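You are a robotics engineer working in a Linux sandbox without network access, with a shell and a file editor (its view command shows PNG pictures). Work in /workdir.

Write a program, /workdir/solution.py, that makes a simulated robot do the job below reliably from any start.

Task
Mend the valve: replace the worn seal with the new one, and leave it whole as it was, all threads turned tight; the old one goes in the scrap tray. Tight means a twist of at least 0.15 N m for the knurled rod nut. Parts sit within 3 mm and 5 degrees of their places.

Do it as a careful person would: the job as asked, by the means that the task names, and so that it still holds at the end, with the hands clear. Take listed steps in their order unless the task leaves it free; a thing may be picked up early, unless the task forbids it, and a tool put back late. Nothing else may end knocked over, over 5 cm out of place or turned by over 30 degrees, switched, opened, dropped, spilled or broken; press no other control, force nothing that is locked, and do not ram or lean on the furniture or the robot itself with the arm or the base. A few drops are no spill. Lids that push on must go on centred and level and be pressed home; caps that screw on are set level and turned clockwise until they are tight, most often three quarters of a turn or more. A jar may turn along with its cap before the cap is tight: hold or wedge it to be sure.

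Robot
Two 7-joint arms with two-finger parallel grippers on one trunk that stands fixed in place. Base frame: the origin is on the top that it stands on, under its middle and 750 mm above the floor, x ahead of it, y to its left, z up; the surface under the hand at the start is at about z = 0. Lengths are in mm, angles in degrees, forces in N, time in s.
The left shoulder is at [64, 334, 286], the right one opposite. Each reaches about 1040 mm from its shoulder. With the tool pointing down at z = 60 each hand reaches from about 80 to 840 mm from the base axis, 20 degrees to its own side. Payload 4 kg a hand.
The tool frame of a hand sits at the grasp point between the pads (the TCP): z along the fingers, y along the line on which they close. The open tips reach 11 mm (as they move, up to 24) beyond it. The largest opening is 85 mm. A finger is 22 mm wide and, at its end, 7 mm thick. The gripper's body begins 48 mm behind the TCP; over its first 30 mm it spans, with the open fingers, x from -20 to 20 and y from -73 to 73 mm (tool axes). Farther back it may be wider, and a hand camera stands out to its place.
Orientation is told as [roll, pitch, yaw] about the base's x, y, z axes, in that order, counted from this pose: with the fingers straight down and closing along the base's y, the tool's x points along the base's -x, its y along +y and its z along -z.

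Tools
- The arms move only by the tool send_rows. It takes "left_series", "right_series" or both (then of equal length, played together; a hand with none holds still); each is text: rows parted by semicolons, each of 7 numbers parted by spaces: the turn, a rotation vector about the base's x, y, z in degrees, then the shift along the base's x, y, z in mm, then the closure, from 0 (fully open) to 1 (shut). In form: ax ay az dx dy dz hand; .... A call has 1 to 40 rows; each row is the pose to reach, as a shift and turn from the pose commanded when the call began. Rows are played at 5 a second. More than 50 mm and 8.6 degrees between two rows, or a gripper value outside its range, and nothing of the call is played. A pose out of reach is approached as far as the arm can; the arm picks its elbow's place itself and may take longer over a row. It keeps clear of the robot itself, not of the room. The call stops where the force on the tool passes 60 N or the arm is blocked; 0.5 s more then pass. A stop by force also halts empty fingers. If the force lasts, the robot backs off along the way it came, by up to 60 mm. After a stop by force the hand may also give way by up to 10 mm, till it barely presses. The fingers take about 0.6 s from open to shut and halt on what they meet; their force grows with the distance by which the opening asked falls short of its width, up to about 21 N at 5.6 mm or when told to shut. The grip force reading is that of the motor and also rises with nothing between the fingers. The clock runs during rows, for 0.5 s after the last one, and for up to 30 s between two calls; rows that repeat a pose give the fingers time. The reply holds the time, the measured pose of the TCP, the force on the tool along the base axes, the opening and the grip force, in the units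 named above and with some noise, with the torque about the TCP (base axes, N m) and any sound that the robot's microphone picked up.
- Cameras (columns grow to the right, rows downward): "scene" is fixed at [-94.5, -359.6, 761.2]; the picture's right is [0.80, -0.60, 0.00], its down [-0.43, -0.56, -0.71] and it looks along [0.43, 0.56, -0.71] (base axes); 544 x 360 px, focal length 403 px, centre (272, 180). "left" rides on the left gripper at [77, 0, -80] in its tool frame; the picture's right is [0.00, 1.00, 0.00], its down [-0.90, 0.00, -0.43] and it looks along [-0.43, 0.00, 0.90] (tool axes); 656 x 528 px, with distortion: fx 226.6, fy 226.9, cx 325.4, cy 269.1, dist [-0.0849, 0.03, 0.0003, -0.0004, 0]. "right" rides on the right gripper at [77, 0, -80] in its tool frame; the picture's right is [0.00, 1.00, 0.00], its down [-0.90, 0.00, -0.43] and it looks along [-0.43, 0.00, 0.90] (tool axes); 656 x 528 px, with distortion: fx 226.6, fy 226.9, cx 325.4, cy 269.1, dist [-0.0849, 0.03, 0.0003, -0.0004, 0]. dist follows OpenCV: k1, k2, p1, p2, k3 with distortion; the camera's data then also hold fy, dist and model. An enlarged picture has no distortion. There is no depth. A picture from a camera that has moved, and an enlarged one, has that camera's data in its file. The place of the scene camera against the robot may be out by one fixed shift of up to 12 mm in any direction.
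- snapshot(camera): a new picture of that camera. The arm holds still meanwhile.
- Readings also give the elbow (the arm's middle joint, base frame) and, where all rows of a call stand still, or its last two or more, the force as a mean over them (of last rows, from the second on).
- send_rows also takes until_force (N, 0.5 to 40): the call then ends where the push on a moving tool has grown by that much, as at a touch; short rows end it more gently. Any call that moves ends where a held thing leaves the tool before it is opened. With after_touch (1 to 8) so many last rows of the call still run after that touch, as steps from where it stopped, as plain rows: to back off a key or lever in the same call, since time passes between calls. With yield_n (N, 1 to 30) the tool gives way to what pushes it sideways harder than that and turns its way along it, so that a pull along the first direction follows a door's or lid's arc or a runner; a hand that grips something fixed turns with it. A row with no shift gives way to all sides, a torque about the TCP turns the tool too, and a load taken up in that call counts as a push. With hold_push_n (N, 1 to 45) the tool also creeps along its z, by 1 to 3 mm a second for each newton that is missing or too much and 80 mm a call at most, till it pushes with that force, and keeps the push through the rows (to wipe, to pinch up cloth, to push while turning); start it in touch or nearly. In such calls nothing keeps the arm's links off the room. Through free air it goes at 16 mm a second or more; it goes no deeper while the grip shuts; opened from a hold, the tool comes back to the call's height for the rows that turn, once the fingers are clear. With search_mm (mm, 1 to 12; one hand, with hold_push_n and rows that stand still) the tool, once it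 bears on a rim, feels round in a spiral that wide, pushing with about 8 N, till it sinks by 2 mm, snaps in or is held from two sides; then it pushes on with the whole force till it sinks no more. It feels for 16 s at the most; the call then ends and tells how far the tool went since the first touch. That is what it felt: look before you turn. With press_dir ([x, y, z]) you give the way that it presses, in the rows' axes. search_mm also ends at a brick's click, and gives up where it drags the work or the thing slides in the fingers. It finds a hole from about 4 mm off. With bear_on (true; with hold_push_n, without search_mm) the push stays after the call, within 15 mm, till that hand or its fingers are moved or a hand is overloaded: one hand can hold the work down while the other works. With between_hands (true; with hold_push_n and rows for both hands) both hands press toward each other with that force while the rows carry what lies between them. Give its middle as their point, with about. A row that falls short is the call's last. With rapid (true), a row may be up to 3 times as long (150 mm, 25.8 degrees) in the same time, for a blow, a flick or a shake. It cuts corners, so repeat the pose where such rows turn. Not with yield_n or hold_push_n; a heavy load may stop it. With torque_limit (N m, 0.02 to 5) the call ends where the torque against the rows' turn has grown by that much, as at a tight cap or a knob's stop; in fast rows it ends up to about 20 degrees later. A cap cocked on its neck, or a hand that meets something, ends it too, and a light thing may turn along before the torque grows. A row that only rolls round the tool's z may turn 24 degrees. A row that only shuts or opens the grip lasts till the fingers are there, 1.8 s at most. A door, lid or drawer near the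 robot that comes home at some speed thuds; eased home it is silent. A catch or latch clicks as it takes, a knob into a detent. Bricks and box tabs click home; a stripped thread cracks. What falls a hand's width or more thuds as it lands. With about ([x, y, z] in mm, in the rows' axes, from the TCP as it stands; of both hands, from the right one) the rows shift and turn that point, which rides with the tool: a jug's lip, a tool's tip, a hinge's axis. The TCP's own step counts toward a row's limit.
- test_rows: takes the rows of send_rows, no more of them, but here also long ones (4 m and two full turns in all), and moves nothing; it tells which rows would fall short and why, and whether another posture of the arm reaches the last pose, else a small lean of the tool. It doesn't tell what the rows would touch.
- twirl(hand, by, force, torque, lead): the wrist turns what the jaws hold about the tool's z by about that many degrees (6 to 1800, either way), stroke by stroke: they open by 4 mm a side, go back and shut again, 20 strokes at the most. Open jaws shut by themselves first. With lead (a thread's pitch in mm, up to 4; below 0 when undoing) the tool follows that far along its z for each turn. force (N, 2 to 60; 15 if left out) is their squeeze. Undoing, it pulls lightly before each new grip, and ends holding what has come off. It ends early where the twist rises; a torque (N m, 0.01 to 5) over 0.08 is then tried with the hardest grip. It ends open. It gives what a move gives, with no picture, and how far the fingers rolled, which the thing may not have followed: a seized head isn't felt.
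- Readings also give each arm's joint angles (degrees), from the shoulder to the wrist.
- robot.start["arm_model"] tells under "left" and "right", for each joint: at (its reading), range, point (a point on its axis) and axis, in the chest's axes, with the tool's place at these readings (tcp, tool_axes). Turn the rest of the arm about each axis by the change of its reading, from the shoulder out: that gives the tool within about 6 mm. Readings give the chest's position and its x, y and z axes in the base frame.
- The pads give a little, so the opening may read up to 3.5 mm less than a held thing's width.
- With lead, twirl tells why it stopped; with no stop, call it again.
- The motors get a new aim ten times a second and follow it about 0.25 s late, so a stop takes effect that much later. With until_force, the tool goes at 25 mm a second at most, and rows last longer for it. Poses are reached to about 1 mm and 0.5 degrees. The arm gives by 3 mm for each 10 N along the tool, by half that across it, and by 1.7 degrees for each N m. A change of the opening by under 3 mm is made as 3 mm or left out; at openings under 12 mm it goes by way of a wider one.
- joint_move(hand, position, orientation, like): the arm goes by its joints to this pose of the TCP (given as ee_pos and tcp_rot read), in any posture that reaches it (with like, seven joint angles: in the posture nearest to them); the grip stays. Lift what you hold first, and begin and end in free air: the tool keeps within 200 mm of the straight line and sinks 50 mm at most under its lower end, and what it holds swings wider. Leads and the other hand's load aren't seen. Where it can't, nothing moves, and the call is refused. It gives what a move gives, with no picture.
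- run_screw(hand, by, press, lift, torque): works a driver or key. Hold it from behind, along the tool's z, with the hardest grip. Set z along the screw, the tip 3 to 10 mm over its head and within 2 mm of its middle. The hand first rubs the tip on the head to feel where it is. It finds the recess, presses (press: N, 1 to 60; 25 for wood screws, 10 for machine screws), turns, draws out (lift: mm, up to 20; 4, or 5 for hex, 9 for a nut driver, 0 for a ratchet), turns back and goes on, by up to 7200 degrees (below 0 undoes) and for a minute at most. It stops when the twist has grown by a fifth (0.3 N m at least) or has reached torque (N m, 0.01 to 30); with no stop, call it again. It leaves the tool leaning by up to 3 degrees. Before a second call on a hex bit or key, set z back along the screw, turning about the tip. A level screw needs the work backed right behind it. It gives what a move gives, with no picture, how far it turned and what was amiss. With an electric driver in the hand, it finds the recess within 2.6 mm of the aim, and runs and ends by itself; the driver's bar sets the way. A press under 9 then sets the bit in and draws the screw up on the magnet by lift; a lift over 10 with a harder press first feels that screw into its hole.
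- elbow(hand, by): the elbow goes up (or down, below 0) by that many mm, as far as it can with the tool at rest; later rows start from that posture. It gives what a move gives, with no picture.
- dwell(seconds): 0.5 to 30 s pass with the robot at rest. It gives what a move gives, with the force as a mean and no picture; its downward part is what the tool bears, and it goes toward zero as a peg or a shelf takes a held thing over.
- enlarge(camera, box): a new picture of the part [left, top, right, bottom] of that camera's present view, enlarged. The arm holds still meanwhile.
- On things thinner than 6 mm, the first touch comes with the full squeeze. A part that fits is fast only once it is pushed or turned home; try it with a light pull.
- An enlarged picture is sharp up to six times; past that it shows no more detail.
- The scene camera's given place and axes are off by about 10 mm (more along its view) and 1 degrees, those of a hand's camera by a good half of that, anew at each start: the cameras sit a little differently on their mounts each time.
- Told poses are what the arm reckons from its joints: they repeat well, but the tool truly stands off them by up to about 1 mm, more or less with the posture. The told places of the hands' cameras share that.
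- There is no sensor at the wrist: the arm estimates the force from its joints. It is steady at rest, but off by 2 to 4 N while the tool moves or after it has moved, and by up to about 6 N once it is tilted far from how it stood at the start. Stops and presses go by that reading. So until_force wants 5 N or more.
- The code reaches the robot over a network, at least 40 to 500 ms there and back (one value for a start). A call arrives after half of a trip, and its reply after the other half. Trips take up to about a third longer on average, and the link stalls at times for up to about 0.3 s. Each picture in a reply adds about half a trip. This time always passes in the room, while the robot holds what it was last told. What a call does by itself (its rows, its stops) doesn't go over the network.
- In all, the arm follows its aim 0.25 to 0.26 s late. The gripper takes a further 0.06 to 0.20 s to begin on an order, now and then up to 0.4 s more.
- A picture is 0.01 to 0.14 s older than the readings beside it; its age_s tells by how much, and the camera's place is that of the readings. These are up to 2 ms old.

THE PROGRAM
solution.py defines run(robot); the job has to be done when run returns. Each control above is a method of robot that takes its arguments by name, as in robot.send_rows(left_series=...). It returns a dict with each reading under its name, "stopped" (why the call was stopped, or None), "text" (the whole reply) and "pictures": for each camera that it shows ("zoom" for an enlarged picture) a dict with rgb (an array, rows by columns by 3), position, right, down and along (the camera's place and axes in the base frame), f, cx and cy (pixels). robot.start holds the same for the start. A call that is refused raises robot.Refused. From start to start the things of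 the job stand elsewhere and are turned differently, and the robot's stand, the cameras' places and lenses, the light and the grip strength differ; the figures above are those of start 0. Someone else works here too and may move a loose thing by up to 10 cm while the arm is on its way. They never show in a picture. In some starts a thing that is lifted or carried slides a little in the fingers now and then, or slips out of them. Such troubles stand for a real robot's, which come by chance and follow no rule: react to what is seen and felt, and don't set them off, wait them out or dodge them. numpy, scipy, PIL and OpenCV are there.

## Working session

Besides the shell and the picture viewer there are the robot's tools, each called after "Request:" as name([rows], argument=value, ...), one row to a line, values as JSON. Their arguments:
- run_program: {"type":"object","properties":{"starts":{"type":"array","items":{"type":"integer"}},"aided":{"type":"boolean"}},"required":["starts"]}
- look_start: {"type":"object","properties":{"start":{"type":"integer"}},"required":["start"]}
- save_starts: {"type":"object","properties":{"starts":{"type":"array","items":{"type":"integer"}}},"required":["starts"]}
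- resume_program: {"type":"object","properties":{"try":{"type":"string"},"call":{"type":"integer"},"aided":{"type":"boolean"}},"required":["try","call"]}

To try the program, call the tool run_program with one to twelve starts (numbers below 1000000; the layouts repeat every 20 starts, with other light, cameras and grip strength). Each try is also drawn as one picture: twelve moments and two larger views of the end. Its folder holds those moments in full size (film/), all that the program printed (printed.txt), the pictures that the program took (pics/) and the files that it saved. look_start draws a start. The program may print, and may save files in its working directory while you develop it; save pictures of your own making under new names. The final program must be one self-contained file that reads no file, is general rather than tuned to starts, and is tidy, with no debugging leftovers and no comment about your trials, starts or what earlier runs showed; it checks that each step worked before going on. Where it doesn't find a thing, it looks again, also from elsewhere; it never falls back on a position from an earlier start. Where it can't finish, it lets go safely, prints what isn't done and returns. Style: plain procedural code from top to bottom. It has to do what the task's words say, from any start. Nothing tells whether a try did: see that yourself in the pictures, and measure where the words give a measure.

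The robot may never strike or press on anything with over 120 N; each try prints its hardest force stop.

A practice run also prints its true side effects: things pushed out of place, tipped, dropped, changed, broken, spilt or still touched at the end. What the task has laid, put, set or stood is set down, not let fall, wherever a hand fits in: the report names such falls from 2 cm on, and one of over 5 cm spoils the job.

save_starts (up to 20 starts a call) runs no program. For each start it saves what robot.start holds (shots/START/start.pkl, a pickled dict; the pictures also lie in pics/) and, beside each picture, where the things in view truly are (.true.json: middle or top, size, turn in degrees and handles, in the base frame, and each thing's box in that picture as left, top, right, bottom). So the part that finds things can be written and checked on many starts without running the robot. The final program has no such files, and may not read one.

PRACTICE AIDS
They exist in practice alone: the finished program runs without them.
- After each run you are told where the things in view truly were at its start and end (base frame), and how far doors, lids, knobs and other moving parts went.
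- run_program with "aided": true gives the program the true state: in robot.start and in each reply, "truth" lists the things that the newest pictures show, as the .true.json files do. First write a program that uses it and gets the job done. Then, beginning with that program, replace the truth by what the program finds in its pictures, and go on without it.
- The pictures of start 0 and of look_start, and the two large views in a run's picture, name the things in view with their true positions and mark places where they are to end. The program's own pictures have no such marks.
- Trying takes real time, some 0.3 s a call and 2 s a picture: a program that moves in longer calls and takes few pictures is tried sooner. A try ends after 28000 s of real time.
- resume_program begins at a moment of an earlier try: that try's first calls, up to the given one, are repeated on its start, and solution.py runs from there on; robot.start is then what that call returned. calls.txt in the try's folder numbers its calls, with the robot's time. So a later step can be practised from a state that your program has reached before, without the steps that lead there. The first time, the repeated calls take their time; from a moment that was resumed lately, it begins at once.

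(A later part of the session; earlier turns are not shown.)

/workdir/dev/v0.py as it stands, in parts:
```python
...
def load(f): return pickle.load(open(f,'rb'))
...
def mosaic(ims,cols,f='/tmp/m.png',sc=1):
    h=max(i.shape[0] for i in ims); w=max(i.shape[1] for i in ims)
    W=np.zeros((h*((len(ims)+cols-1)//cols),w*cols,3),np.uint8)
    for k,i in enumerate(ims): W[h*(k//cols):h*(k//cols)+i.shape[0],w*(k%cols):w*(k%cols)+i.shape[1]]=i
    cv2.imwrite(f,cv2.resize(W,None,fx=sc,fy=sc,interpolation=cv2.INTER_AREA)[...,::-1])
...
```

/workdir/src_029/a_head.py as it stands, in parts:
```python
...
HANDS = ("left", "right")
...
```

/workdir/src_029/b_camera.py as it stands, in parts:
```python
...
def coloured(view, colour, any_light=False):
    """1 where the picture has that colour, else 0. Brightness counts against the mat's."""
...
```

```bash
cd /workdir && cat src/i_run.py; cat dev/hook.py; cat dev/v0.py
```

```text
# ---------------------------------------------------------------- the job

APART = ("first nut", "second nut", "cover", "piston", "barrel", "worn seal")
TOGETHER = ("new seal", "barrel", "piston", "cover", "first nut", "second nut")


def begin(robot):
    job = SimpleNamespace(robot=robot, now=dict(robot.start), main="left", held=None, holder=None, grip=None,
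                          where={}, lost={}, inside=set(APART), tries=0, tried=[], survey=[],
                          room=None, aim={}, opening={}, mount={}, shoulder={}, calibrated=set())
    for hand in HANDS:
        picture = robot.start["pictures"][hand]
        axes = Rotation.from_matrix(np.array([picture["right"], picture["down"], picture["along"]]).T).as_matrix()
        job.aim[hand], job.opening[hand] = measured(job, hand), 85
        job.mount[hand] = np.linalg.inv(job.aim[hand]) @ frame(picture["position"], axes)
        job.shoulder[hand] = np.add(robot.start["arm_model"][hand]["point"][0], robot.start["chest position"])[:2]
    return job


def get_ready(job, _):
    """Finds the valve, the tray and the new seal, chooses the hand that does the work and calibrates the cameras."""
    job.where, job.room = {}, np.zeros(floor_points(CELL).shape[:2])
    clear_hands(job)
    survey(job)
    for name in ("valve", "tray", "new seal"):
        job.where[name] = find(job, name)
    map_room(job)
    valve, tray, seal = (job.where[name][:3, 3] for name in ("valve", "tray", "new seal"))
    job.main = max(HANDS, key=lambda hand: (reaches(job, hand, valve, 30), reaches(job, hand, tray, 15),
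                                            reaches(job, hand, seal, 15), polar(job, hand, valve)[0]))
    for hand in sorted(HANDS, key=lambda hand: hand == job.main):
        calibrate(job, hand)
    for name in ("tray", "new seal"):
        pose, quality = examine(job, name, job.where[name][:3, 3])
        if quality < 0.7:
            raise Mishap(f"the {name} is not where it was")
        job.where[name] = pose
    map_room(job)


def take_off(job, name):
    if name in job.inside:
        (unscrew if name.endswith("nut") else draw_off)(job, name)
        park(job, job.main, [job.main])


def scrap(job, name):
    """Sets the worn seal down in the tray, with whichever hand reaches it."""
    tray = job.where["tray"]
    hand = hand_for(job, tray[:3, 3])
    if name in job.where and footing(job, job.where[name][:3, 3]) == TRAY_FLOOR:
        return
    if name in job.inside:
        draw_off(job, name)
        if hand != job.main:
            park(job, job.main, HANDS)
    if not job.held:
        fetch(job, hand, name)
    travel(job, hand, at_height(hand_at(job, hand, name, tray, 0, (90, 270)), LOOK))
    seen = look(job, hand, "tray", tray, [15, 15, 0, 0, 0, 9], grain=2)
    if seen is None:
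        lose(job, "tray", tray, "is not where it was")
    job.where["tray"] = seen
    set_down(job, hand, hand_at(job, hand, name, at_height(seen, TRAY_FLOOR), 0, (90, 270)))
    place = job.where.pop(name)
    if look(job, hand, "tray", seen, [15, 15, 0, 0, 0, 9], grain=2) is None:
        job.lost[name] = place
        lose(job, "tray", seen, "is not where it was")
    if look(job, hand, name, place, [15, 15, 0, 0, 0, 0], hidden=True) is None:
        lose(job, name, place, "does not show in the tray")


def put_on(job, name):
    if name in job.inside:
        travel(job, job.main, at_height(over_seat(job, name), LOOK))
        if height_in_valve(job, name, 3, 6) > 1.5:
            take_off(job, name)
    if name.endswith("nut"):
        if name not in job.inside:
            start_nut(job, name)
        tighten(job, name)
    elif name not in job.inside:
        insert(job, name)
    height = height_in_valve(job, name, 0, 6)
    if abs(height) > 1.5:
        raise Mishap(f"the {name} sits {height:.1f} mm off its seat")


def recover(job):
    """Frees the hands after a mishap and finds again whatever is not where it should be."""
    free_hands(job)
    for name in sorted(job.lost, key=lambda name: name != "tray"):
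        if name == "tray":
            job.where[name] = find(job, name)
        elif not (distance(job.lost[name], seat_of(job, name)) < 15 and in_seat(job, name)):
            put_right(job, name)
        del job.lost[name]


def attempt(job, step, name):
    """Does a step, and again after each mishap. Tells whether it is done."""
    for job.tries in range(7):
        try:
            if job.tries:
                recover(job)
            step(job, name)
            return True
        except FAILURES as mishap:
            print(f"Mishap: {mishap}.")
    return False


def run(robot):
    job = begin(robot)
    steps = [(get_ready, "things")] + [(take_off, name) for name in APART[:-1]] + [(scrap, APART[-1])]
    steps += [(put_on, name) for name in TOGETHER]
    while steps and attempt(job, *steps[0]):
        steps.pop(0)
    try:
        free_hands(job)
    except FAILURES as mishap:
        print(f"The hands are not clear: {mishap}.")
    if steps:
        print("Not done: " + "; ".join(f"{step.__name__.replace('_', ' ')} the {name}" for step, name in steps) + ".")
    else:
        print("The valve is mended, its nuts are tight and the worn seal is in the scrap tray.")


# ======== development logging
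import pickle as _pk, traceback as _tb, time as _time
_L = dict(n=0, log=None, truth={}, job=None)
def _f(v, n=1): return ' '.join('%.*f' % (n, x) for x in np.ravel(v))
def _log(*a):
    if _L['log'] is None: _L['log'] = open('log.txt', 'w')
    _L['log'].write(' '.join(str(x) for x in a) + '\n'); _L['log'].flush()
def _pose(P): return 'None' if P is None else '%s y%.1f t%.1f' % (_f(P[:3, 3], 2), heading(P), np.degrees(np.arccos(np.clip(P[2, 2], -1, 1))))
_ask = ask
def ask(job, control, **kw):
    _L['job'] = job
    r = _ask(job, control, **kw); _L['n'] += 1; N = job.now
    if control == 'test_rows': _log(_L['n'], 'test', r['text'][:300].replace('\n', ' ')); return r
    if control in ('snapshot', 'enlarge'):
        pic = r['pictures']['zoom' if control == 'enlarge' else kw['camera']]
        T = [(t['name'], t['centre'], t['yaw'], t['tilt']) for t in r.get('truth', []) if 'centre' in t]
        _L['T'] = T
        d = dict(pic); d['rgb'] = cv2.imencode('.jpg', pic['rgb'][..., ::-1], [1, 93])[1]
        _pk.dump({'pic': d, 'hand': kw['camera'], 'mount': job.mount[kw['camera']], 'truth': T, 'pose': measured(job, kw['camera']), 'where': dict(job.where), 'held': job.held, 'grip': job.grip}, open('p%04d.pkl' % _L['n'], 'wb'))
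        _log(_L['n'], control, kw['camera'])
    else:
        h = kw.get('hand') or ('right' if 'right_series' in kw else 'left')
        _L['hand'] = h
        extra = [l for l in r['text'].split('\n') if not l.startswith(('left_', 'right_', 'chest', 'time_s', 'left joints', 'right joints'))]
        _log(_L['n'], control[:4], h[0], *['%s=%s' % (k[:6], v) for k, v in kw.items() if 'series' not in k and control != 'joint_move'], 't%.0f' % N['time_s'], '|', _f(N[h + '_ee_pos']), '|', _f(N[h + '_tcp_rot']), 'F', _f(N[h + '_wrist_force']), 'Tz', N[h + '_torque'][2], 'w', N[h + '_gripper_width'], N[h + '_grip_force'], 'q', _f(N[h + '_joint angles'][0:7:2], 0), *[e[:170] for e in extra])
    return r
_fit = fit_shape
def fit_shape(view, shape, pose, *a, **k):
    P, q = _fit(view, shape, pose, *a, **k); _log('     fit', _pose(pose), '->', _pose(P), 'q%.2f' % q); return P, q
_look = look
def look(job, hand, name, *a, **k):
    P = _look(job, hand, name, *a, **k)
    key = name.split()[-1] if 'seal' not in name else name
    _log('     look', name, 'OK' if P is not None else 'NONE', [t[1:] for t in _L['T'] if key in t[0]] or ''); return P
def _trace(fn, loud):
    def g(job, *a, **k):
        txt = ' '.join([fn.__name__] + [x for x in a if isinstance(x, str)])
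        _log('>>', txt)
        if loud: print('%d t%.0f %s;' % (_L['n'], job.now['time_s'], txt), end=' ')
        r = fn(job, *a, **k)
        if fn.__name__ == 'calibrate': _log('   mount', _f(job.mount[a[0]][:3, 3], 2), 'valve', _pose(job.where['valve']))
        if fn.__name__ == 'examine': _log('     seen at', _f(a[1], 0), ':', _f(carry_points(r[0], THINGS[a[0]].size[2] / 2 * Z), 0), 'tilt %.0f s%.2f' % (np.degrees(np.arccos(np.clip(r[0][2, 2], -1, 1))), r[1]), [(_f(t[1], 0), round(t[3])) for t in _L['T'] if (a[0].split()[-1] if 'seal' not in a[0] else a[0]) in t[0]])
        if fn.__name__ == 'find' and a[0] in job.lost: _log('## SEEN', a[0], _f(carry_points(np.linalg.inv(job.where['valve']) @ r, THINGS[a[0]].size[2] / 2 * Z), 0), 't%.0f' % np.degrees(np.arccos(np.clip(r[2, 2], -1, 1))))
        if fn.__name__ == 'take_up': _log('## TOOK', job.holder[0] if job.held else 'MISS', 'w%.0f' % job.now[_L['hand'] + '_gripper_width'], 'lean%.0f' % np.degrees(np.arcsin(-job.aim[_L['hand']][2, 0])))
        if fn.__name__ == 'check_grip': _log('   grip', _pose(job.grip))
        return r
    g.__name__ = fn.__name__
    return g
for _n in ('find', 'calibrate', 'survey', 'pick', 'park', 'take_hold', 'check_grip', 'cinch', 'lower_into', 'unscrew', 'take_off', 'scrap', 'put_on', 'tighten', 'start_nut', 'insert', 'draw_off', 'recover', 'free_hands', 'examine', 'take_up', 'lay_down', 'in_seat', 'put_right'):
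    if _n in globals(): globals()[_n] = _trace(globals()[_n], False)
_init = Mishap.__init__
def _minit(self, *a):
    _init(self, *a); _log('!! MISHAP', *a); print('[call %d]' % _L['n'], end=' ')
Mishap.__init__ = _minit
FAILURES = (Mishap,)
_run = run
def run(robot):
    try: _run(robot)
    except Exception as e:
        _log(_tb.format_exc()); print('EXC', repr(e)[:200])
    print('END calls', _L['n'], 't', _L['job'].now['time_s'], 'main', _L['job'].main)
import glob,pickle,sys,time
for f in sorted(glob.glob('/workdir/src/*.py')): exec(compile(open(f).read(),f,'exec'))
def load(f): return pickle.load(open(f,'rb'))
def ortho(view,pose,half,res=0.1):
    g=np.arange(-half[0],half[0],res); h=np.arange(-half[1],half[1],res)
    P=np.stack([*np.meshgrid(g,h),np.zeros((len(h),len(g)))],-1)
    return sample(view['rgb'],project(view,carry_points(pose,P)))
def overlay(view,shape,pose,col=(255,0,255),img=None):
    im=view['rgb'].copy() if img is None else img
    p,n=seen_edges(view,shape,pose)
    for u in project(view,p): cv2.circle(im,(int(u[0]*16),int(u[1]*16)),14,col,-1,cv2.LINE_AA,4)
    return im
def mosaic(ims,cols,f='/tmp/m.png',sc=1):
    h=max(i.shape[0] for i in ims); w=max(i.shape[1] for i in ims)
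    W=np.zeros((h*((len(ims)+cols-1)//cols),w*cols,3),np.uint8)
    for k,i in enumerate(ims): W[h*(k//cols):h*(k//cols)+i.shape[0],w*(k%cols):w*(k%cols)+i.shape[1]]=i
    cv2.imwrite(f,cv2.resize(W,None,fx=sc,fy=sc,interpolation=cv2.INTER_AREA)[...,::-1])
def radial(view,pose,rs):
    out=[]
    for r in rs:
        sh=ring(2*r,[0,0,0],1); p,n=seen_edges(view,sh,pose)
        out.append(edge_response(edge_field(view),project(view,p)[None],n).mean())
    return np.array(out)
def mapimg(t,sc=4):
    im=cv2.applyColorMap((np.sqrt(t.clip(0,320)/320)*255).astype(np.uint8),cv2.COLORMAP_TURBO)[::-1,::-1,::-1]
    return cv2.resize(im,None,fx=sc,fy=sc,interpolation=cv2.INTER_NEAREST)
def pk(run,n):
    d=load(glob.glob(f'/workdir/runs/{run}/p{n:04d}.pkl')[0]); d['pic']['rgb']=np.ascontiguousarray(cv2.imdecode(d['pic']['rgb'],1)[...,::-1])
    d['view']=make_view(d['pic'],d['pose']@d['mount']); return d
def rebuild(run,n):
    """job as it stood at picture n"""
    ns=[int(l.split()[0]) for l in open(f'/workdir/runs/{run}/calls.txt') if 'snapshot' in l][:8]
    have=sorted(int(f[-8:-4]) for f in glob.glob(f'/workdir/runs/{run}/p*.pkl'))
    n=max(k for k in have if k<=n); d=pk(run,n)
    cal=90
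    job=SimpleNamespace(inside=set(),lost={},main='left',tried=[],now={'left_gripper_width':30,'right_gripper_width':30},where=dict(pk(run,max(k for k in have if k<=cal+6))['where']),mount={},survey=[],shoulder={'left':np.array([64,334.]),'right':np.array([64,-334.])},held=None,tries=0,opening={'left':0,'right':0},aim={})
    for k in [k for k in have if k<cal+6]:
        e=load(f'/workdir/runs/{run}/p{k:04d}.pkl'); job.mount[e['hand']]=e['mount']
    for k in ns:
        e=pk(run,k); job.survey.append((e['hand'],e['pose'],e['pic']))
    map_room(job); job.where=dict(d['where']); job.aim[d['hand']]=d['pose']; job.hand=d['hand']; job.held=d['held']; job.grip=d['grip']
    return job
```

```bash
cd /workdir && ls shots/300 shots/300/pics && cat shots/300/pics/000_left.true.json | head -60; cat > dev/col.py <<'E'
exec(open('/workdir/dev/v0.py').read())
import json,os
for d in sorted(glob.glob('/workdir/shots/*'),key=lambda d:int(d.split('/')[-1])):
    s=load(d+'/start.pkl'); out=[]
    for h in HANDS:
        rgb=s['pictures'][h]['rgb']
        hsv=cv2.cvtColor(cv2.GaussianBlur(rgb,(0,0),0.7)/np.float32(255),cv2.COLOR_RGB2HSV)
        H,S,V=cv2.split(hsv)
        loose=(H>95)&(H<200)&(S>0.12)&(S<0.7)&(V>0.1)
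        loose[300:]=False
        m=coloured({'rgb':rgb},'mat')>0
        out.append('%s h %3.0f %3.0f %3.0f s %.2f %.2f %.2f v %.2f cover %.2f'%(h[0],*np.percentile(H[loose],[5,50,95]),*np.percentile(S[loose],[5,50,95]),np.median(V[loose]),(m&loose).sum()/loose.sum()))
    print(d.split('/')[-1].rjust(4),' | '.join(out))
E
python3 dev/col.py
```

```text
shots/300:
pics
start.pkl

shots/300/pics:
000_left.json
000_left.png
000_left.true.json
000_right.json
000_right.png
000_right.true.json
000_scene.json
000_scene.png
000_scene.true.json
{"time_s": 0.0, "things": [{"name": "new seal", "centre": [262.0, 207.0, 7.0], "size": [28.0, 28.0, 14.0], "yaw": 9.0, "tilt": 0, "foot_top_z": [0.0, 14.0], "box": [285, 121, 304, 142]}, {"name": "air barrel", "centre": [240.0, 72.0, 60.0], "size": [70.0, 44.0, 28.0], "yaw": -90.0, "tilt": 0, "foot_top_z": [46.0, 74.0], "box": [162, 88, 223, 132]}, {"name": "brass piston", "centre": [240.0, 72.0, 76.0], "size": [30.0, 30.0, 29.0], "yaw": -90.0, "tilt": 0, "foot_top_z": [61.0, 90.0], "box": [171, 100, 181, 112]}, {"name": "end cover", "centre": [240.0, 72.0, 82.0], "size": [70.0, 44.0, 16.0], "yaw": -90.0, "tilt": 0, "foot_top_z": [74.0, 90.0], "box": [142, 83, 214, 129]}, {"name": "knurled rod nut", "centre": [240.0, 98.0, 97.0], "size": [22.0, 22.0, 14.0], "yaw": -90.0, "tilt": 0, "foot_top_z": [90.0, 104.0], "box": [181, 91, 204, 115]}, {"name": "knurled rod nut", "centre": [240.0, 46.0, 97.0], "size": [22.0, 22.0, 14.0], "yaw": -90.0, "tilt": 0, "foot_top_z": [90.0, 104.0], "box": [137, 92, 163, 116]}, {"name": "scrap tray", "top": [279.0, -92.0, 4.0], "size": [112.0, 86.0], "yaw": -66.0}, {"name": "valve leaflet", "centre": [507.0, 203.0, 133.0], "size": [420.0, 193.0, 265.0], "yaw": -100.0, "tilt": 0, "foot_top_z": [0.0, 265.0], "box":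 [74, 205, 431, 427]}, {"name": "scrap tray", "centre": [279.0, -92.0, 20.0], "size": [122.0, 96.0, 40.0], "yaw": -66.0, "tilt": 0, "foot_top_z": [0.0, 40.0], "box": [25, 76, 167, 196]}]}   0 l h 148 156 162 s 0.35 0.39 0.42 v 0.54 cover 0.99 | r h 146 157 164 s 0.33 0.37 0.41 v 0.47 cover 0.99
   1 l h 147 150 153 s 0.35 0.39 0.42 v 0.52 cover 0.99 | r h 148 151 153 s 0.37 0.40 0.42 v 0.50 cover 0.99
   2 l h 145 155 158 s 0.32 0.38 0.42 v 0.40 cover 0.98 | r h 153 157 159 s 0.34 0.38 0.41 v 0.58 cover 0.99
   3 l h 148 151 154 s 0.34 0.37 0.40 v 0.52 cover 0.99 | r h 152 158 161 s 0.37 0.42 0.45 v 0.39 cover 0.99
   4 l h 158 160 162 s 0.40 0.43 0.45 v 0.48 cover 0.99 | r h 151 154 156 s 0.35 0.38 0.40 v 0.45 cover 0.99
   5 l h 147 153 156 s 0.36 0.39 0.42 v 0.44 cover 0.99 | r h 142 148 151 s 0.33 0.37 0.40 v 0.36 cover 0.99
   6 l h 150 153 155 s 0.34 0.37 0.39 v 0.52 cover 0.99 | r h 161 162 164 s 0.40 0.42 0.44 v 0.56 cover 0.99
   7 l h 151 155 159 s 0.33 0.37 0.40 v 0.63 cover 0.99 | r h 151 156 160 s 0.32 0.36 0.39 v 0.49 cover 0.99
   8 l h 170 172 173 s 0.41 0.45 0.47 v 0.45 cover 0.98 | r h 166 168 169 s 0.39 0.42 0.44 v 0.47 cover 0.99
   9 l h 151 154 156 s 0.34 0.37 0.40 v 0.43 cover 0.99 | r h 162 165 167 s 0.39 0.42 0.45 v 0.50 cover 0.99
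  10 l h 154 156 158 s 0.38 0.41 0.43 v 0.51 cover 0.99 | r h 160 162 164 s 0.41 0.44 0.47 v 0.39 cover 0.99
  11 l h 162 164 166 s 0.41 0.44 0.46 v 0.51 cover 0.98 | r h 166 168 169 s 0.41 0.44 0.46 v 0.51 cover 0.99
  12 l h 152 155 157 s 0.33 0.36 0.39 v 0.61 cover 0.99 | r h 157 159 161 s 0.34 0.38 0.40 v 0.60 cover 0.99
  13 l h 147 150 152 s 0.36 0.39 0.42 v 0.44 cover 0.99 | r h 152 156 158 s 0.35 0.39 0.42 v 0.57 cover 0.98
  14 l h 149 153 155 s 0.33 0.37 0.40 v 0.49 cover 0.98 | r h 141 146 149 s 0.30 0.34 0.37 v 0.52 cover 0.98
  15 l h 153 156 158 s 0.35 0.39 0.42 v 0.49 cover 0.99 | r h 155 158 160 s 0.34 0.38 0.41 v 0.56 cover 0.99
  16 l h 155 157 159 s 0.35 0.38 0.41 v 0.61 cover 0.99 | r h 143 149 152 s 0.32 0.35 0.38 v 0.57 cover 0.98
  17 l h 155 158 160 s 0.38 0.41 0.43 v 0.52 cover 0.99 | r h 151 154 156 s 0.36 0.39 0.41 v 0.64 cover 0.99
  18 l h 146 151 155 s 0.34 0.38 0.41 v 0.61 cover 0.98 | r h 147 153 158 s 0.35 0.39 0.42 v 0.60 cover 0.99
  19 l h 146 153 158 s 0.37 0.42 0.46 v 0.35 cover 0.99 | r h 141 148 151 s 0.34 0.39 0.42 v 0.39 cover 0.99
 300 l h 152 155 157 s 0.34 0.37 0.40 v 0.60 cover 0.99 | r h 143 156 158 s 0.31 0.38 0.41 v 0.52 cover 0.99
 301 l h 149 152 155 s 0.33 0.35 0.38 v 0.73 cover 0.99 | r h 142 147 151 s 0.30 0.34 0.36 v 0.59 cover 0.99
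 302 l h 143 147 152 s 0.34 0.37 0.40 v 0.53 cover 0.98 | r h 148 152 157 s 0.35 0.38 0.41 v 0.55 cover 0.99
 303 l h 145 148 151 s 0.32 0.36 0.38 v 0.54 cover 0.98 | r h 143 147 149 s 0.32 0.35 0.38 v 0.51 cover 0.99
 304 l h 150 155 158 s 0.37 0.40 0.43 v 0.58 cover 0.99 | r h 151 155 159 s 0.37 0.41 0.44 v 0.54 cover 0.99
 305 l h 147 150 152 s 0.32 0.35 0.37 v 0.60 cover 0.99 | r h 151 154 157 s 0.34 0.37 0.40 v 0.56 cover 0.99
 306 l h 157 159 160 s 0.39 0.42 0.44 v 0.51 cover 0.99 | r h 154 156 158 s 0.38 0.41 0.44 v 0.51 cover 0.99
 307 l h 141 148 156 s 0.32 0.37 0.42 v 0.63 cover 0.98 | r h 147 156 158 s 0.35 0.41 0.44 v 0.46 cover 0.98
 308 l h 159 161 163 s 0.37 0.40 0.42 v 0.65 cover 0.99 | r h 151 155 157 s 0.34 0.37 0.40 v 0.55 cover 0.99
 309 l h 157 159 161 s 0.42 0.45 0.47 v 0.50 cover 0.99 | r h 152 157 159 s 0.38 0.42 0.44 v 0.51 cover 0.98
 310 l h 149 154 157 s 0.37 0.41 0.43 v 0.42 cover 0.99 | r h 147 155 157 s 0.36 0.40 0.43 v 0.38 cover 0.99
 311 l h 145 149 155 s 0.34 0.38 0.40 v 0.65 cover 0.98 | r h 150 157 161 s 0.36 0.41 0.44 v 0.56 cover 0.99
 312 l h 158 160 162 s 0.38 0.41 0.43 v 0.57 cover 0.99 | r h 160 162 164 s 0.38 0.40 0.43 v 0.62 cover 0.99
 313 l h 157 159 161 s 0.38 0.41 0.43 v 0.54 cover 0.99 | r h 160 163 164 s 0.40 0.43 0.45 v 0.51 cover 0.99
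 314 l h 145 155 158 s 0.33 0.37 0.40 v 0.41 cover 0.99 | r h 157 160 162 s 0.38 0.41 0.44 v 0.39 cover 0.99
 315 l h 148 151 153 s 0.35 0.38 0.40 v 0.55 cover 0.98 | r h 137 149 151 s 0.30 0.35 0.38 v 0.47 cover 0.99
 316 l h 158 160 162 s 0.37 0.40 0.43 v 0.67 cover 0.98 | r h 152 156 158 s 0.35 0.39 0.42 v 0.69 cover 0.98
 317 l h 153 157 160 s 0.35 0.39 0.43 v 0.83 cover 0.98 | r h 123 132 137 s 0.25 0.29 0.32 v 0.51 cover 0.96
 318 l h 143 147 149 s 0.32 0.35 0.37 v 0.55 cover 0.99 | r h 149 153 156 s 0.33 0.37 0.40 v 0.55 cover 0.98
 319 l h 173 174 176 s 0.37 0.40 0.42 v 0.58 cover 0.99 | r h 159 161 163 s 0.39 0.42 0.45 v 0.51 cover 0.99
```

```bash
cd /workdir && cat > /tmp/a.py <<'E'
exec(open('/workdir/dev/v0.py').read())
ims=[load(f'/workdir/shots/{n}/start.pkl')['pictures'][h]['rgb'] for n in (317,319) for h in HANDS]
mosaic(ims,2,sc=0.8)
E
python3 /tmp/a.py
```

```text
(no output)
```

View /tmp/m.png

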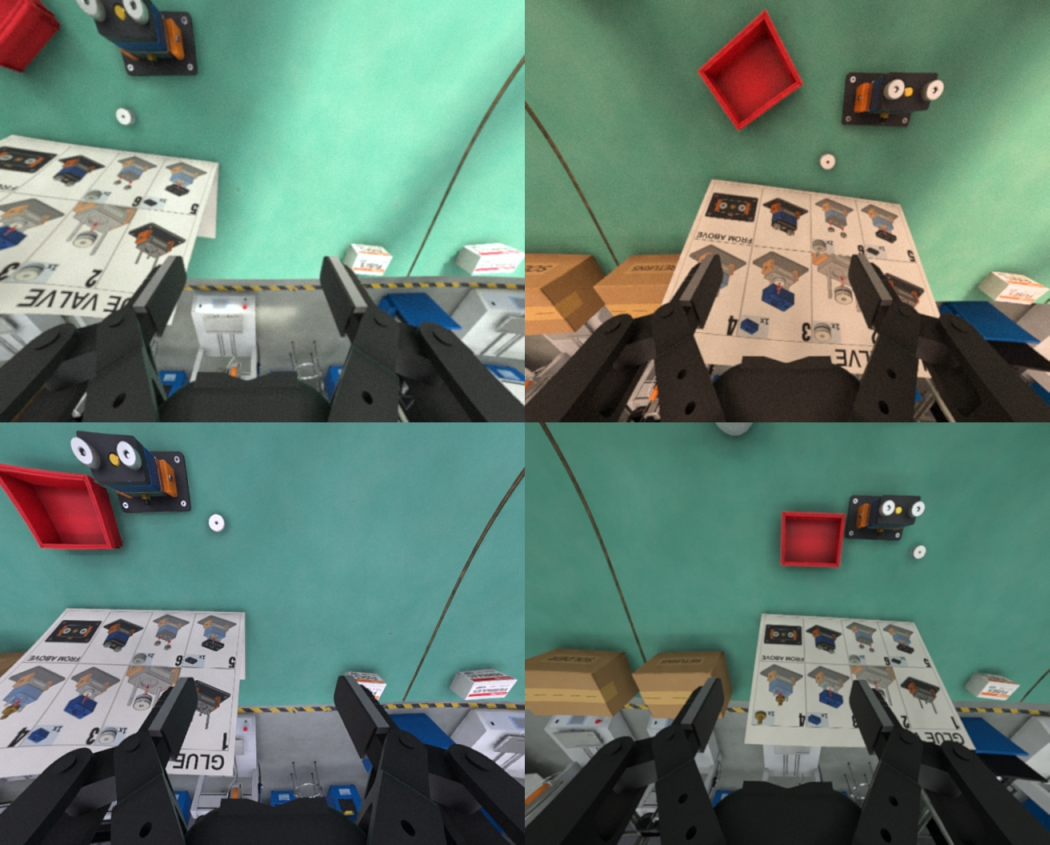

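Request:
save_starts(starts=[320,321,322,323,324,325,326,327,328,329,330,331,332,333,334,335,336,337,338,339])

```text
shots/320: start.pkl, pics/000_scene.true.json, pics/000_right.true.json, pics/000_left.true.json
shots/321: start.pkl, pics/000_scene.true.json, pics/000_right.true.json, pics/000_left.true.json
shots/322: start.pkl, pics/000_scene.true.json, pics/000_right.true.json, pics/000_left.true.json
shots/323: start.pkl, pics/000_scene.true.json, pics/000_right.true.json, pics/000_left.true.json
shots/324: start.pkl, pics/000_scene.true.json, pics/000_right.true.json, pics/000_left.true.json
shots/325: start.pkl, pics/000_scene.true.json, pics/000_right.true.json, pics/000_left.true.json
shots/326: start.pkl, pics/000_scene.true.json, pics/000_right.true.json, pics/000_left.true.json
shots/327: start.pkl, pics/000_scene.true.json, pics/000_right.true.json, pics/000_left.true.json
shots/328: start.pkl, pics/000_scene.true.json, pics/000_right.true.json, pics/000_left.true.json
shots/329: start.pkl, pics/000_scene.true.json, pics/000_right.true.json, pics/000_left.true.json
shots/330: start.pkl, pics/000_scene.true.json, pics/000_right.true.json, pics/000_left.true.json
shots/331: start.pkl, pics/000_scene.true.json, pics/000_right.true.json, pics/000_left.true.json
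shots/332: start.pkl, pics/000_scene.true.json, pics/000_right.true.json, pics/000_left.true.json
shots/333: start.pkl, pics/000_scene.true.json, pics/000_right.true.json, pics/000_left.true.json
shots/334: start.pkl, pics/000_scene.true.json, pics/000_right.true.json, pics/000_left.true.json
shots/335: start.pkl, pics/000_scene.true.json, pics/000_right.true.json, pics/000_left.true.json
shots/336: start.pkl, pics/000_scene.true.json, pics/000_right.true.json, pics/000_left.true.json
shots/337: start.pkl, pics/000_scene.true.json, pics/000_right.true.json, pics/000_left.true.json
shots/338: start.pkl, pics/000_scene.true.json, pics/000_right.true.json, pics/000_left.true.json
shots/339: start.pkl, pics/000_scene.true.json, pics/000_right.true.json, pics/000_left.true.json
```

Request:
save_starts(starts=[340,341,342,343,344,345,346,347,348,349,350,351,352,353,354,355,356,357,358,359])

```text
shots/340: start.pkl, pics/000_scene.true.json, pics/000_right.true.json, pics/000_left.true.json
shots/341: start.pkl, pics/000_scene.true.json, pics/000_right.true.json, pics/000_left.true.json
shots/342: start.pkl, pics/000_scene.true.json, pics/000_right.true.json, pics/000_left.true.json
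shots/343: start.pkl, pics/000_scene.true.json, pics/000_right.true.json, pics/000_left.true.json
shots/344: start.pkl, pics/000_scene.true.json, pics/000_right.true.json, pics/000_left.true.json
shots/345: start.pkl, pics/000_scene.true.json, pics/000_right.true.json, pics/000_left.true.json
shots/346: start.pkl, pics/000_scene.true.json, pics/000_right.true.json, pics/000_left.true.json
shots/347: start.pkl, pics/000_scene.true.json, pics/000_right.true.json, pics/000_left.true.json
shots/348: start.pkl, pics/000_scene.true.json, pics/000_right.true.json, pics/000_left.true.json
shots/349: start.pkl, pics/000_scene.true.json, pics/000_right.true.json, pics/000_left.true.json
shots/350: start.pkl, pics/000_scene.true.json, pics/000_right.true.json, pics/000_left.true.json
shots/351: start.pkl, pics/000_scene.true.json, pics/000_right.true.json, pics/000_left.true.json
shots/352: start.pkl, pics/000_scene.true.json, pics/000_right.true.json, pics/000_left.true.json
shots/353: start.pkl, pics/000_scene.true.json, pics/000_right.true.json, pics/000_left.true.json
shots/354: start.pkl, pics/000_scene.true.json, pics/000_right.true.json, pics/000_left.true.json
shots/355: start.pkl, pics/000_scene.true.json, pics/000_right.true.json, pics/000_left.true.json
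shots/356: start.pkl, pics/000_scene.true.json, pics/000_right.true.json, pics/000_left.true.json
shots/357: start.pkl, pics/000_scene.true.json, pics/000_right.true.json, pics/000_left.true.json
shots/358: start.pkl, pics/000_scene.true.json, pics/000_right.true.json, pics/000_left.true.json
shots/359: start.pkl, pics/000_scene.true.json, pics/000_right.true.json, pics/000_left.true.json
```

Request:
save_starts(starts=[360,361,362,363,364,365,366,367,368,369,370,371,372,373,374,375,376,377,378,379])

```text
shots/360: start.pkl, pics/000_scene.true.json, pics/000_right.true.json, pics/000_left.true.json
shots/361: start.pkl, pics/000_scene.true.json, pics/000_right.true.json, pics/000_left.true.json
shots/362: start.pkl, pics/000_scene.true.json, pics/000_right.true.json, pics/000_left.true.json
shots/363: start.pkl, pics/000_scene.true.json, pics/000_right.true.json, pics/000_left.true.json
shots/364: start.pkl, pics/000_scene.true.json, pics/000_right.true.json, pics/000_left.true.json
shots/365: start.pkl, pics/000_scene.true.json, pics/000_right.true.json, pics/000_left.true.json
shots/366: start.pkl, pics/000_scene.true.json, pics/000_right.true.json, pics/000_left.true.json
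shots/367: start.pkl, pics/000_scene.true.json, pics/000_right.true.json, pics/000_left.true.json
shots/368: start.pkl, pics/000_scene.true.json, pics/000_right.true.json, pics/000_left.true.json
shots/369: start.pkl, pics/000_scene.true.json, pics/000_right.true.json, pics/000_left.true.json
shots/370: start.pkl, pics/000_scene.true.json, pics/000_right.true.json, pics/000_left.true.json
shots/371: start.pkl, pics/000_scene.true.json, pics/000_right.true.json, pics/000_left.true.json
shots/372: start.pkl, pics/000_scene.true.json, pics/000_right.true.json, pics/000_left.true.json
shots/373: start.pkl, pics/000_scene.true.json, pics/000_right.true.json, pics/000_left.true.json
shots/374: start.pkl, pics/000_scene.true.json, pics/000_right.true.json, pics/000_left.true.json
shots/375: start.pkl, pics/000_scene.true.json, pics/000_right.true.json, pics/000_left.true.json
shots/376: start.pkl, pics/000_scene.true.json, pics/000_right.true.json, pics/000_left.true.json
shots/377: start.pkl, pics/000_scene.true.json, pics/000_right.true.json, pics/000_left.true.json
shots/378: start.pkl, pics/000_scene.true.json, pics/000_right.true.json, pics/000_left.true.json
shots/379: start.pkl, pics/000_scene.true.json, pics/000_right.true.json, pics/000_left.true.json
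```

```bash
cd /workdir && cat > dev/col.py <<'E'
exec(open('/workdir/dev/v0.py').read())
import json,os
MT=np.array([0.61,1,0.84])
def gain(rgb):
    rgb=rgb.reshape(-1,3).astype(np.float32); r,g,b=rgb.T
    mat=rgb[(g>1.12*r)&(g>0.9*b)&(g>40)&(g<245)]
    return MT/np.median(np.vstack([mat/mat[:,1:2],MT]),0), len(mat)/len(rgb)
def hsv(c): return cv2.cvtColor(np.float32(c)[None,None]/255,cv2.COLOR_RGB2HSV)[0,0]
rows=[]
for d in sorted(glob.glob('/workdir/shots/*'),key=lambda d:int(d.split('/')[-1])):
    s=load(d+'/start.pkl')
    for h in HANDS:
        p=s['pictures'][h]; rgb=p['rgb']; G,share=gain(rgb)
        r,g,b=np.moveaxis(rgb[:300].astype(np.float32),2,0); m=(g>1.12*r)&(g>0.9*b)&(g>40)
        clip=(g[m]>248).mean()
        fingers=rgb[480:520,280:370].reshape(-1,3).mean(0)
        T=json.load(open(f'{d}/pics/000_{h}.true.json'))['things']
        seal=[t for t in T if t['name']=='new seal' and 'box' in t]
        w=None
        if seal:
            l,t,rr,bb=seal[0]['box']; px=rgb[t:bb+1,l:rr+1].reshape(-1,3).astype(float)
            if len(px)>100:
                px=px[np.argsort(-px[:,0])[:len(px)//4]]; w=np.median(px,0)
        rows.append((int(d.split('/')[-1]),h[0],G[0],G[2],share,np.median(g[m]),clip,*(([hsv(w)[1],hsv(w*G)[1],w.max()]) if w is not None else [np.nan]*3)))
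A=np.array([r[2:] for r in rows])
print('cols gainR gainB share matG clip whiteS whiteS_bal whiteV')
print(np.round(np.nanpercentile(A,[0,5,50,95,100],axis=0),2))
for k,name in ((0,'gainR'),(1,'gainB'),(3,'matG'),(4,'clip'),(5,'wS'),(6,'wSb')):
    o=[i for i in np.argsort(A[:,k]) if not np.isnan(A[i,k])]
    print(name,'low',[(rows[i][0],rows[i][1],round(A[i,k],2)) for i in o[:3]],'high',[(rows[i][0],rows[i][1],round(A[i,k],2)) for i in o[-4:]])
E
python3 dev/col.py
```

```text
cols gainR gainB share matG clip whiteS whiteS_bal whiteV
[[8.5000e-01 8.7000e-01 3.2000e-01 8.9000e+01 0.0000e+00 0.0000e+00
  1.0000e-02 2.9000e+01]
 [9.4000e-01 9.2000e-01 3.6000e-01 1.0385e+02 0.0000e+00 1.0000e-02
  3.0000e-02 4.5500e+01]
 [1.0100e+00 1.0000e+00 4.8000e-01 1.3700e+02 0.0000e+00 7.0000e-02
  9.0000e-02 2.2200e+02]
 [1.0800e+00 1.0400e+00 5.5000e-01 1.7405e+02 0.0000e+00 1.6000e-01
  1.2000e-01 2.5500e+02]
 [1.1100e+00 1.0900e+00 6.1000e-01 2.1100e+02 6.0000e-02 3.6000e-01
  3.6000e-01 2.5500e+02]]
gainR low [(317, 'r', np.float64(0.85)), (301, 'r', np.float64(0.92)), (14, 'r', np.float64(0.92))] high [(363, 'l', np.float64(1.1)), (309, 'l', np.float64(1.1)), (363, 'r', np.float64(1.1)), (8, 'l', np.float64(1.11))]
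gainB low [(319, 'l', np.float64(0.87)), (366, 'r', np.float64(0.89)), (366, 'l', np.float64(0.89))] high [(19, 'r', np.float64(1.05)), (326, 'l', np.float64(1.07)), (338, 'r', np.float64(1.08)), (317, 'r', np.float64(1.09))]
matG low [(19, 'l', np.float64(89.0)), (5, 'r', np.float64(92.0)), (310, 'r', np.float64(96.0))] high [(301, 'l', np.float64(187.0)), (361, 'l', np.float64(190.0)), (366, 'r', np.float64(198.0)), (317, 'l', np.float64(211.0))]
clip low [(0, 'l', np.float64(0.0)), (0, 'r', np.float64(0.0)), (1, 'l', np.float64(0.0))] high [(328, 'l', np.float64(0.0)), (317, 'l', np.float64(0.0)), (362, 'r', np.float64(0.0)), (361, 'l', np.float64(0.06))]
wS low [(359, 'r', np.float64(0.0)), (324, 'l', np.float64(0.0)), (301, 'l', np.float64(0.0))] high [(338, 'r', np.float64(0.21)), (317, 'r', np.float64(0.25)), (350, 'l', np.float64(0.36)), (362, 'l', np.float64(0.36))]
wSb low [(17, 'r', np.float64(0.01)), (359, 'r', np.float64(0.02)), (362, 'r', np.float64(0.02))] high [(366, 'r', np.float64(0.15)), (3, 'r', np.float64(0.22)), (350, 'l', np.float64(0.31)), (362, 'l', np.float64(0.36))]
```

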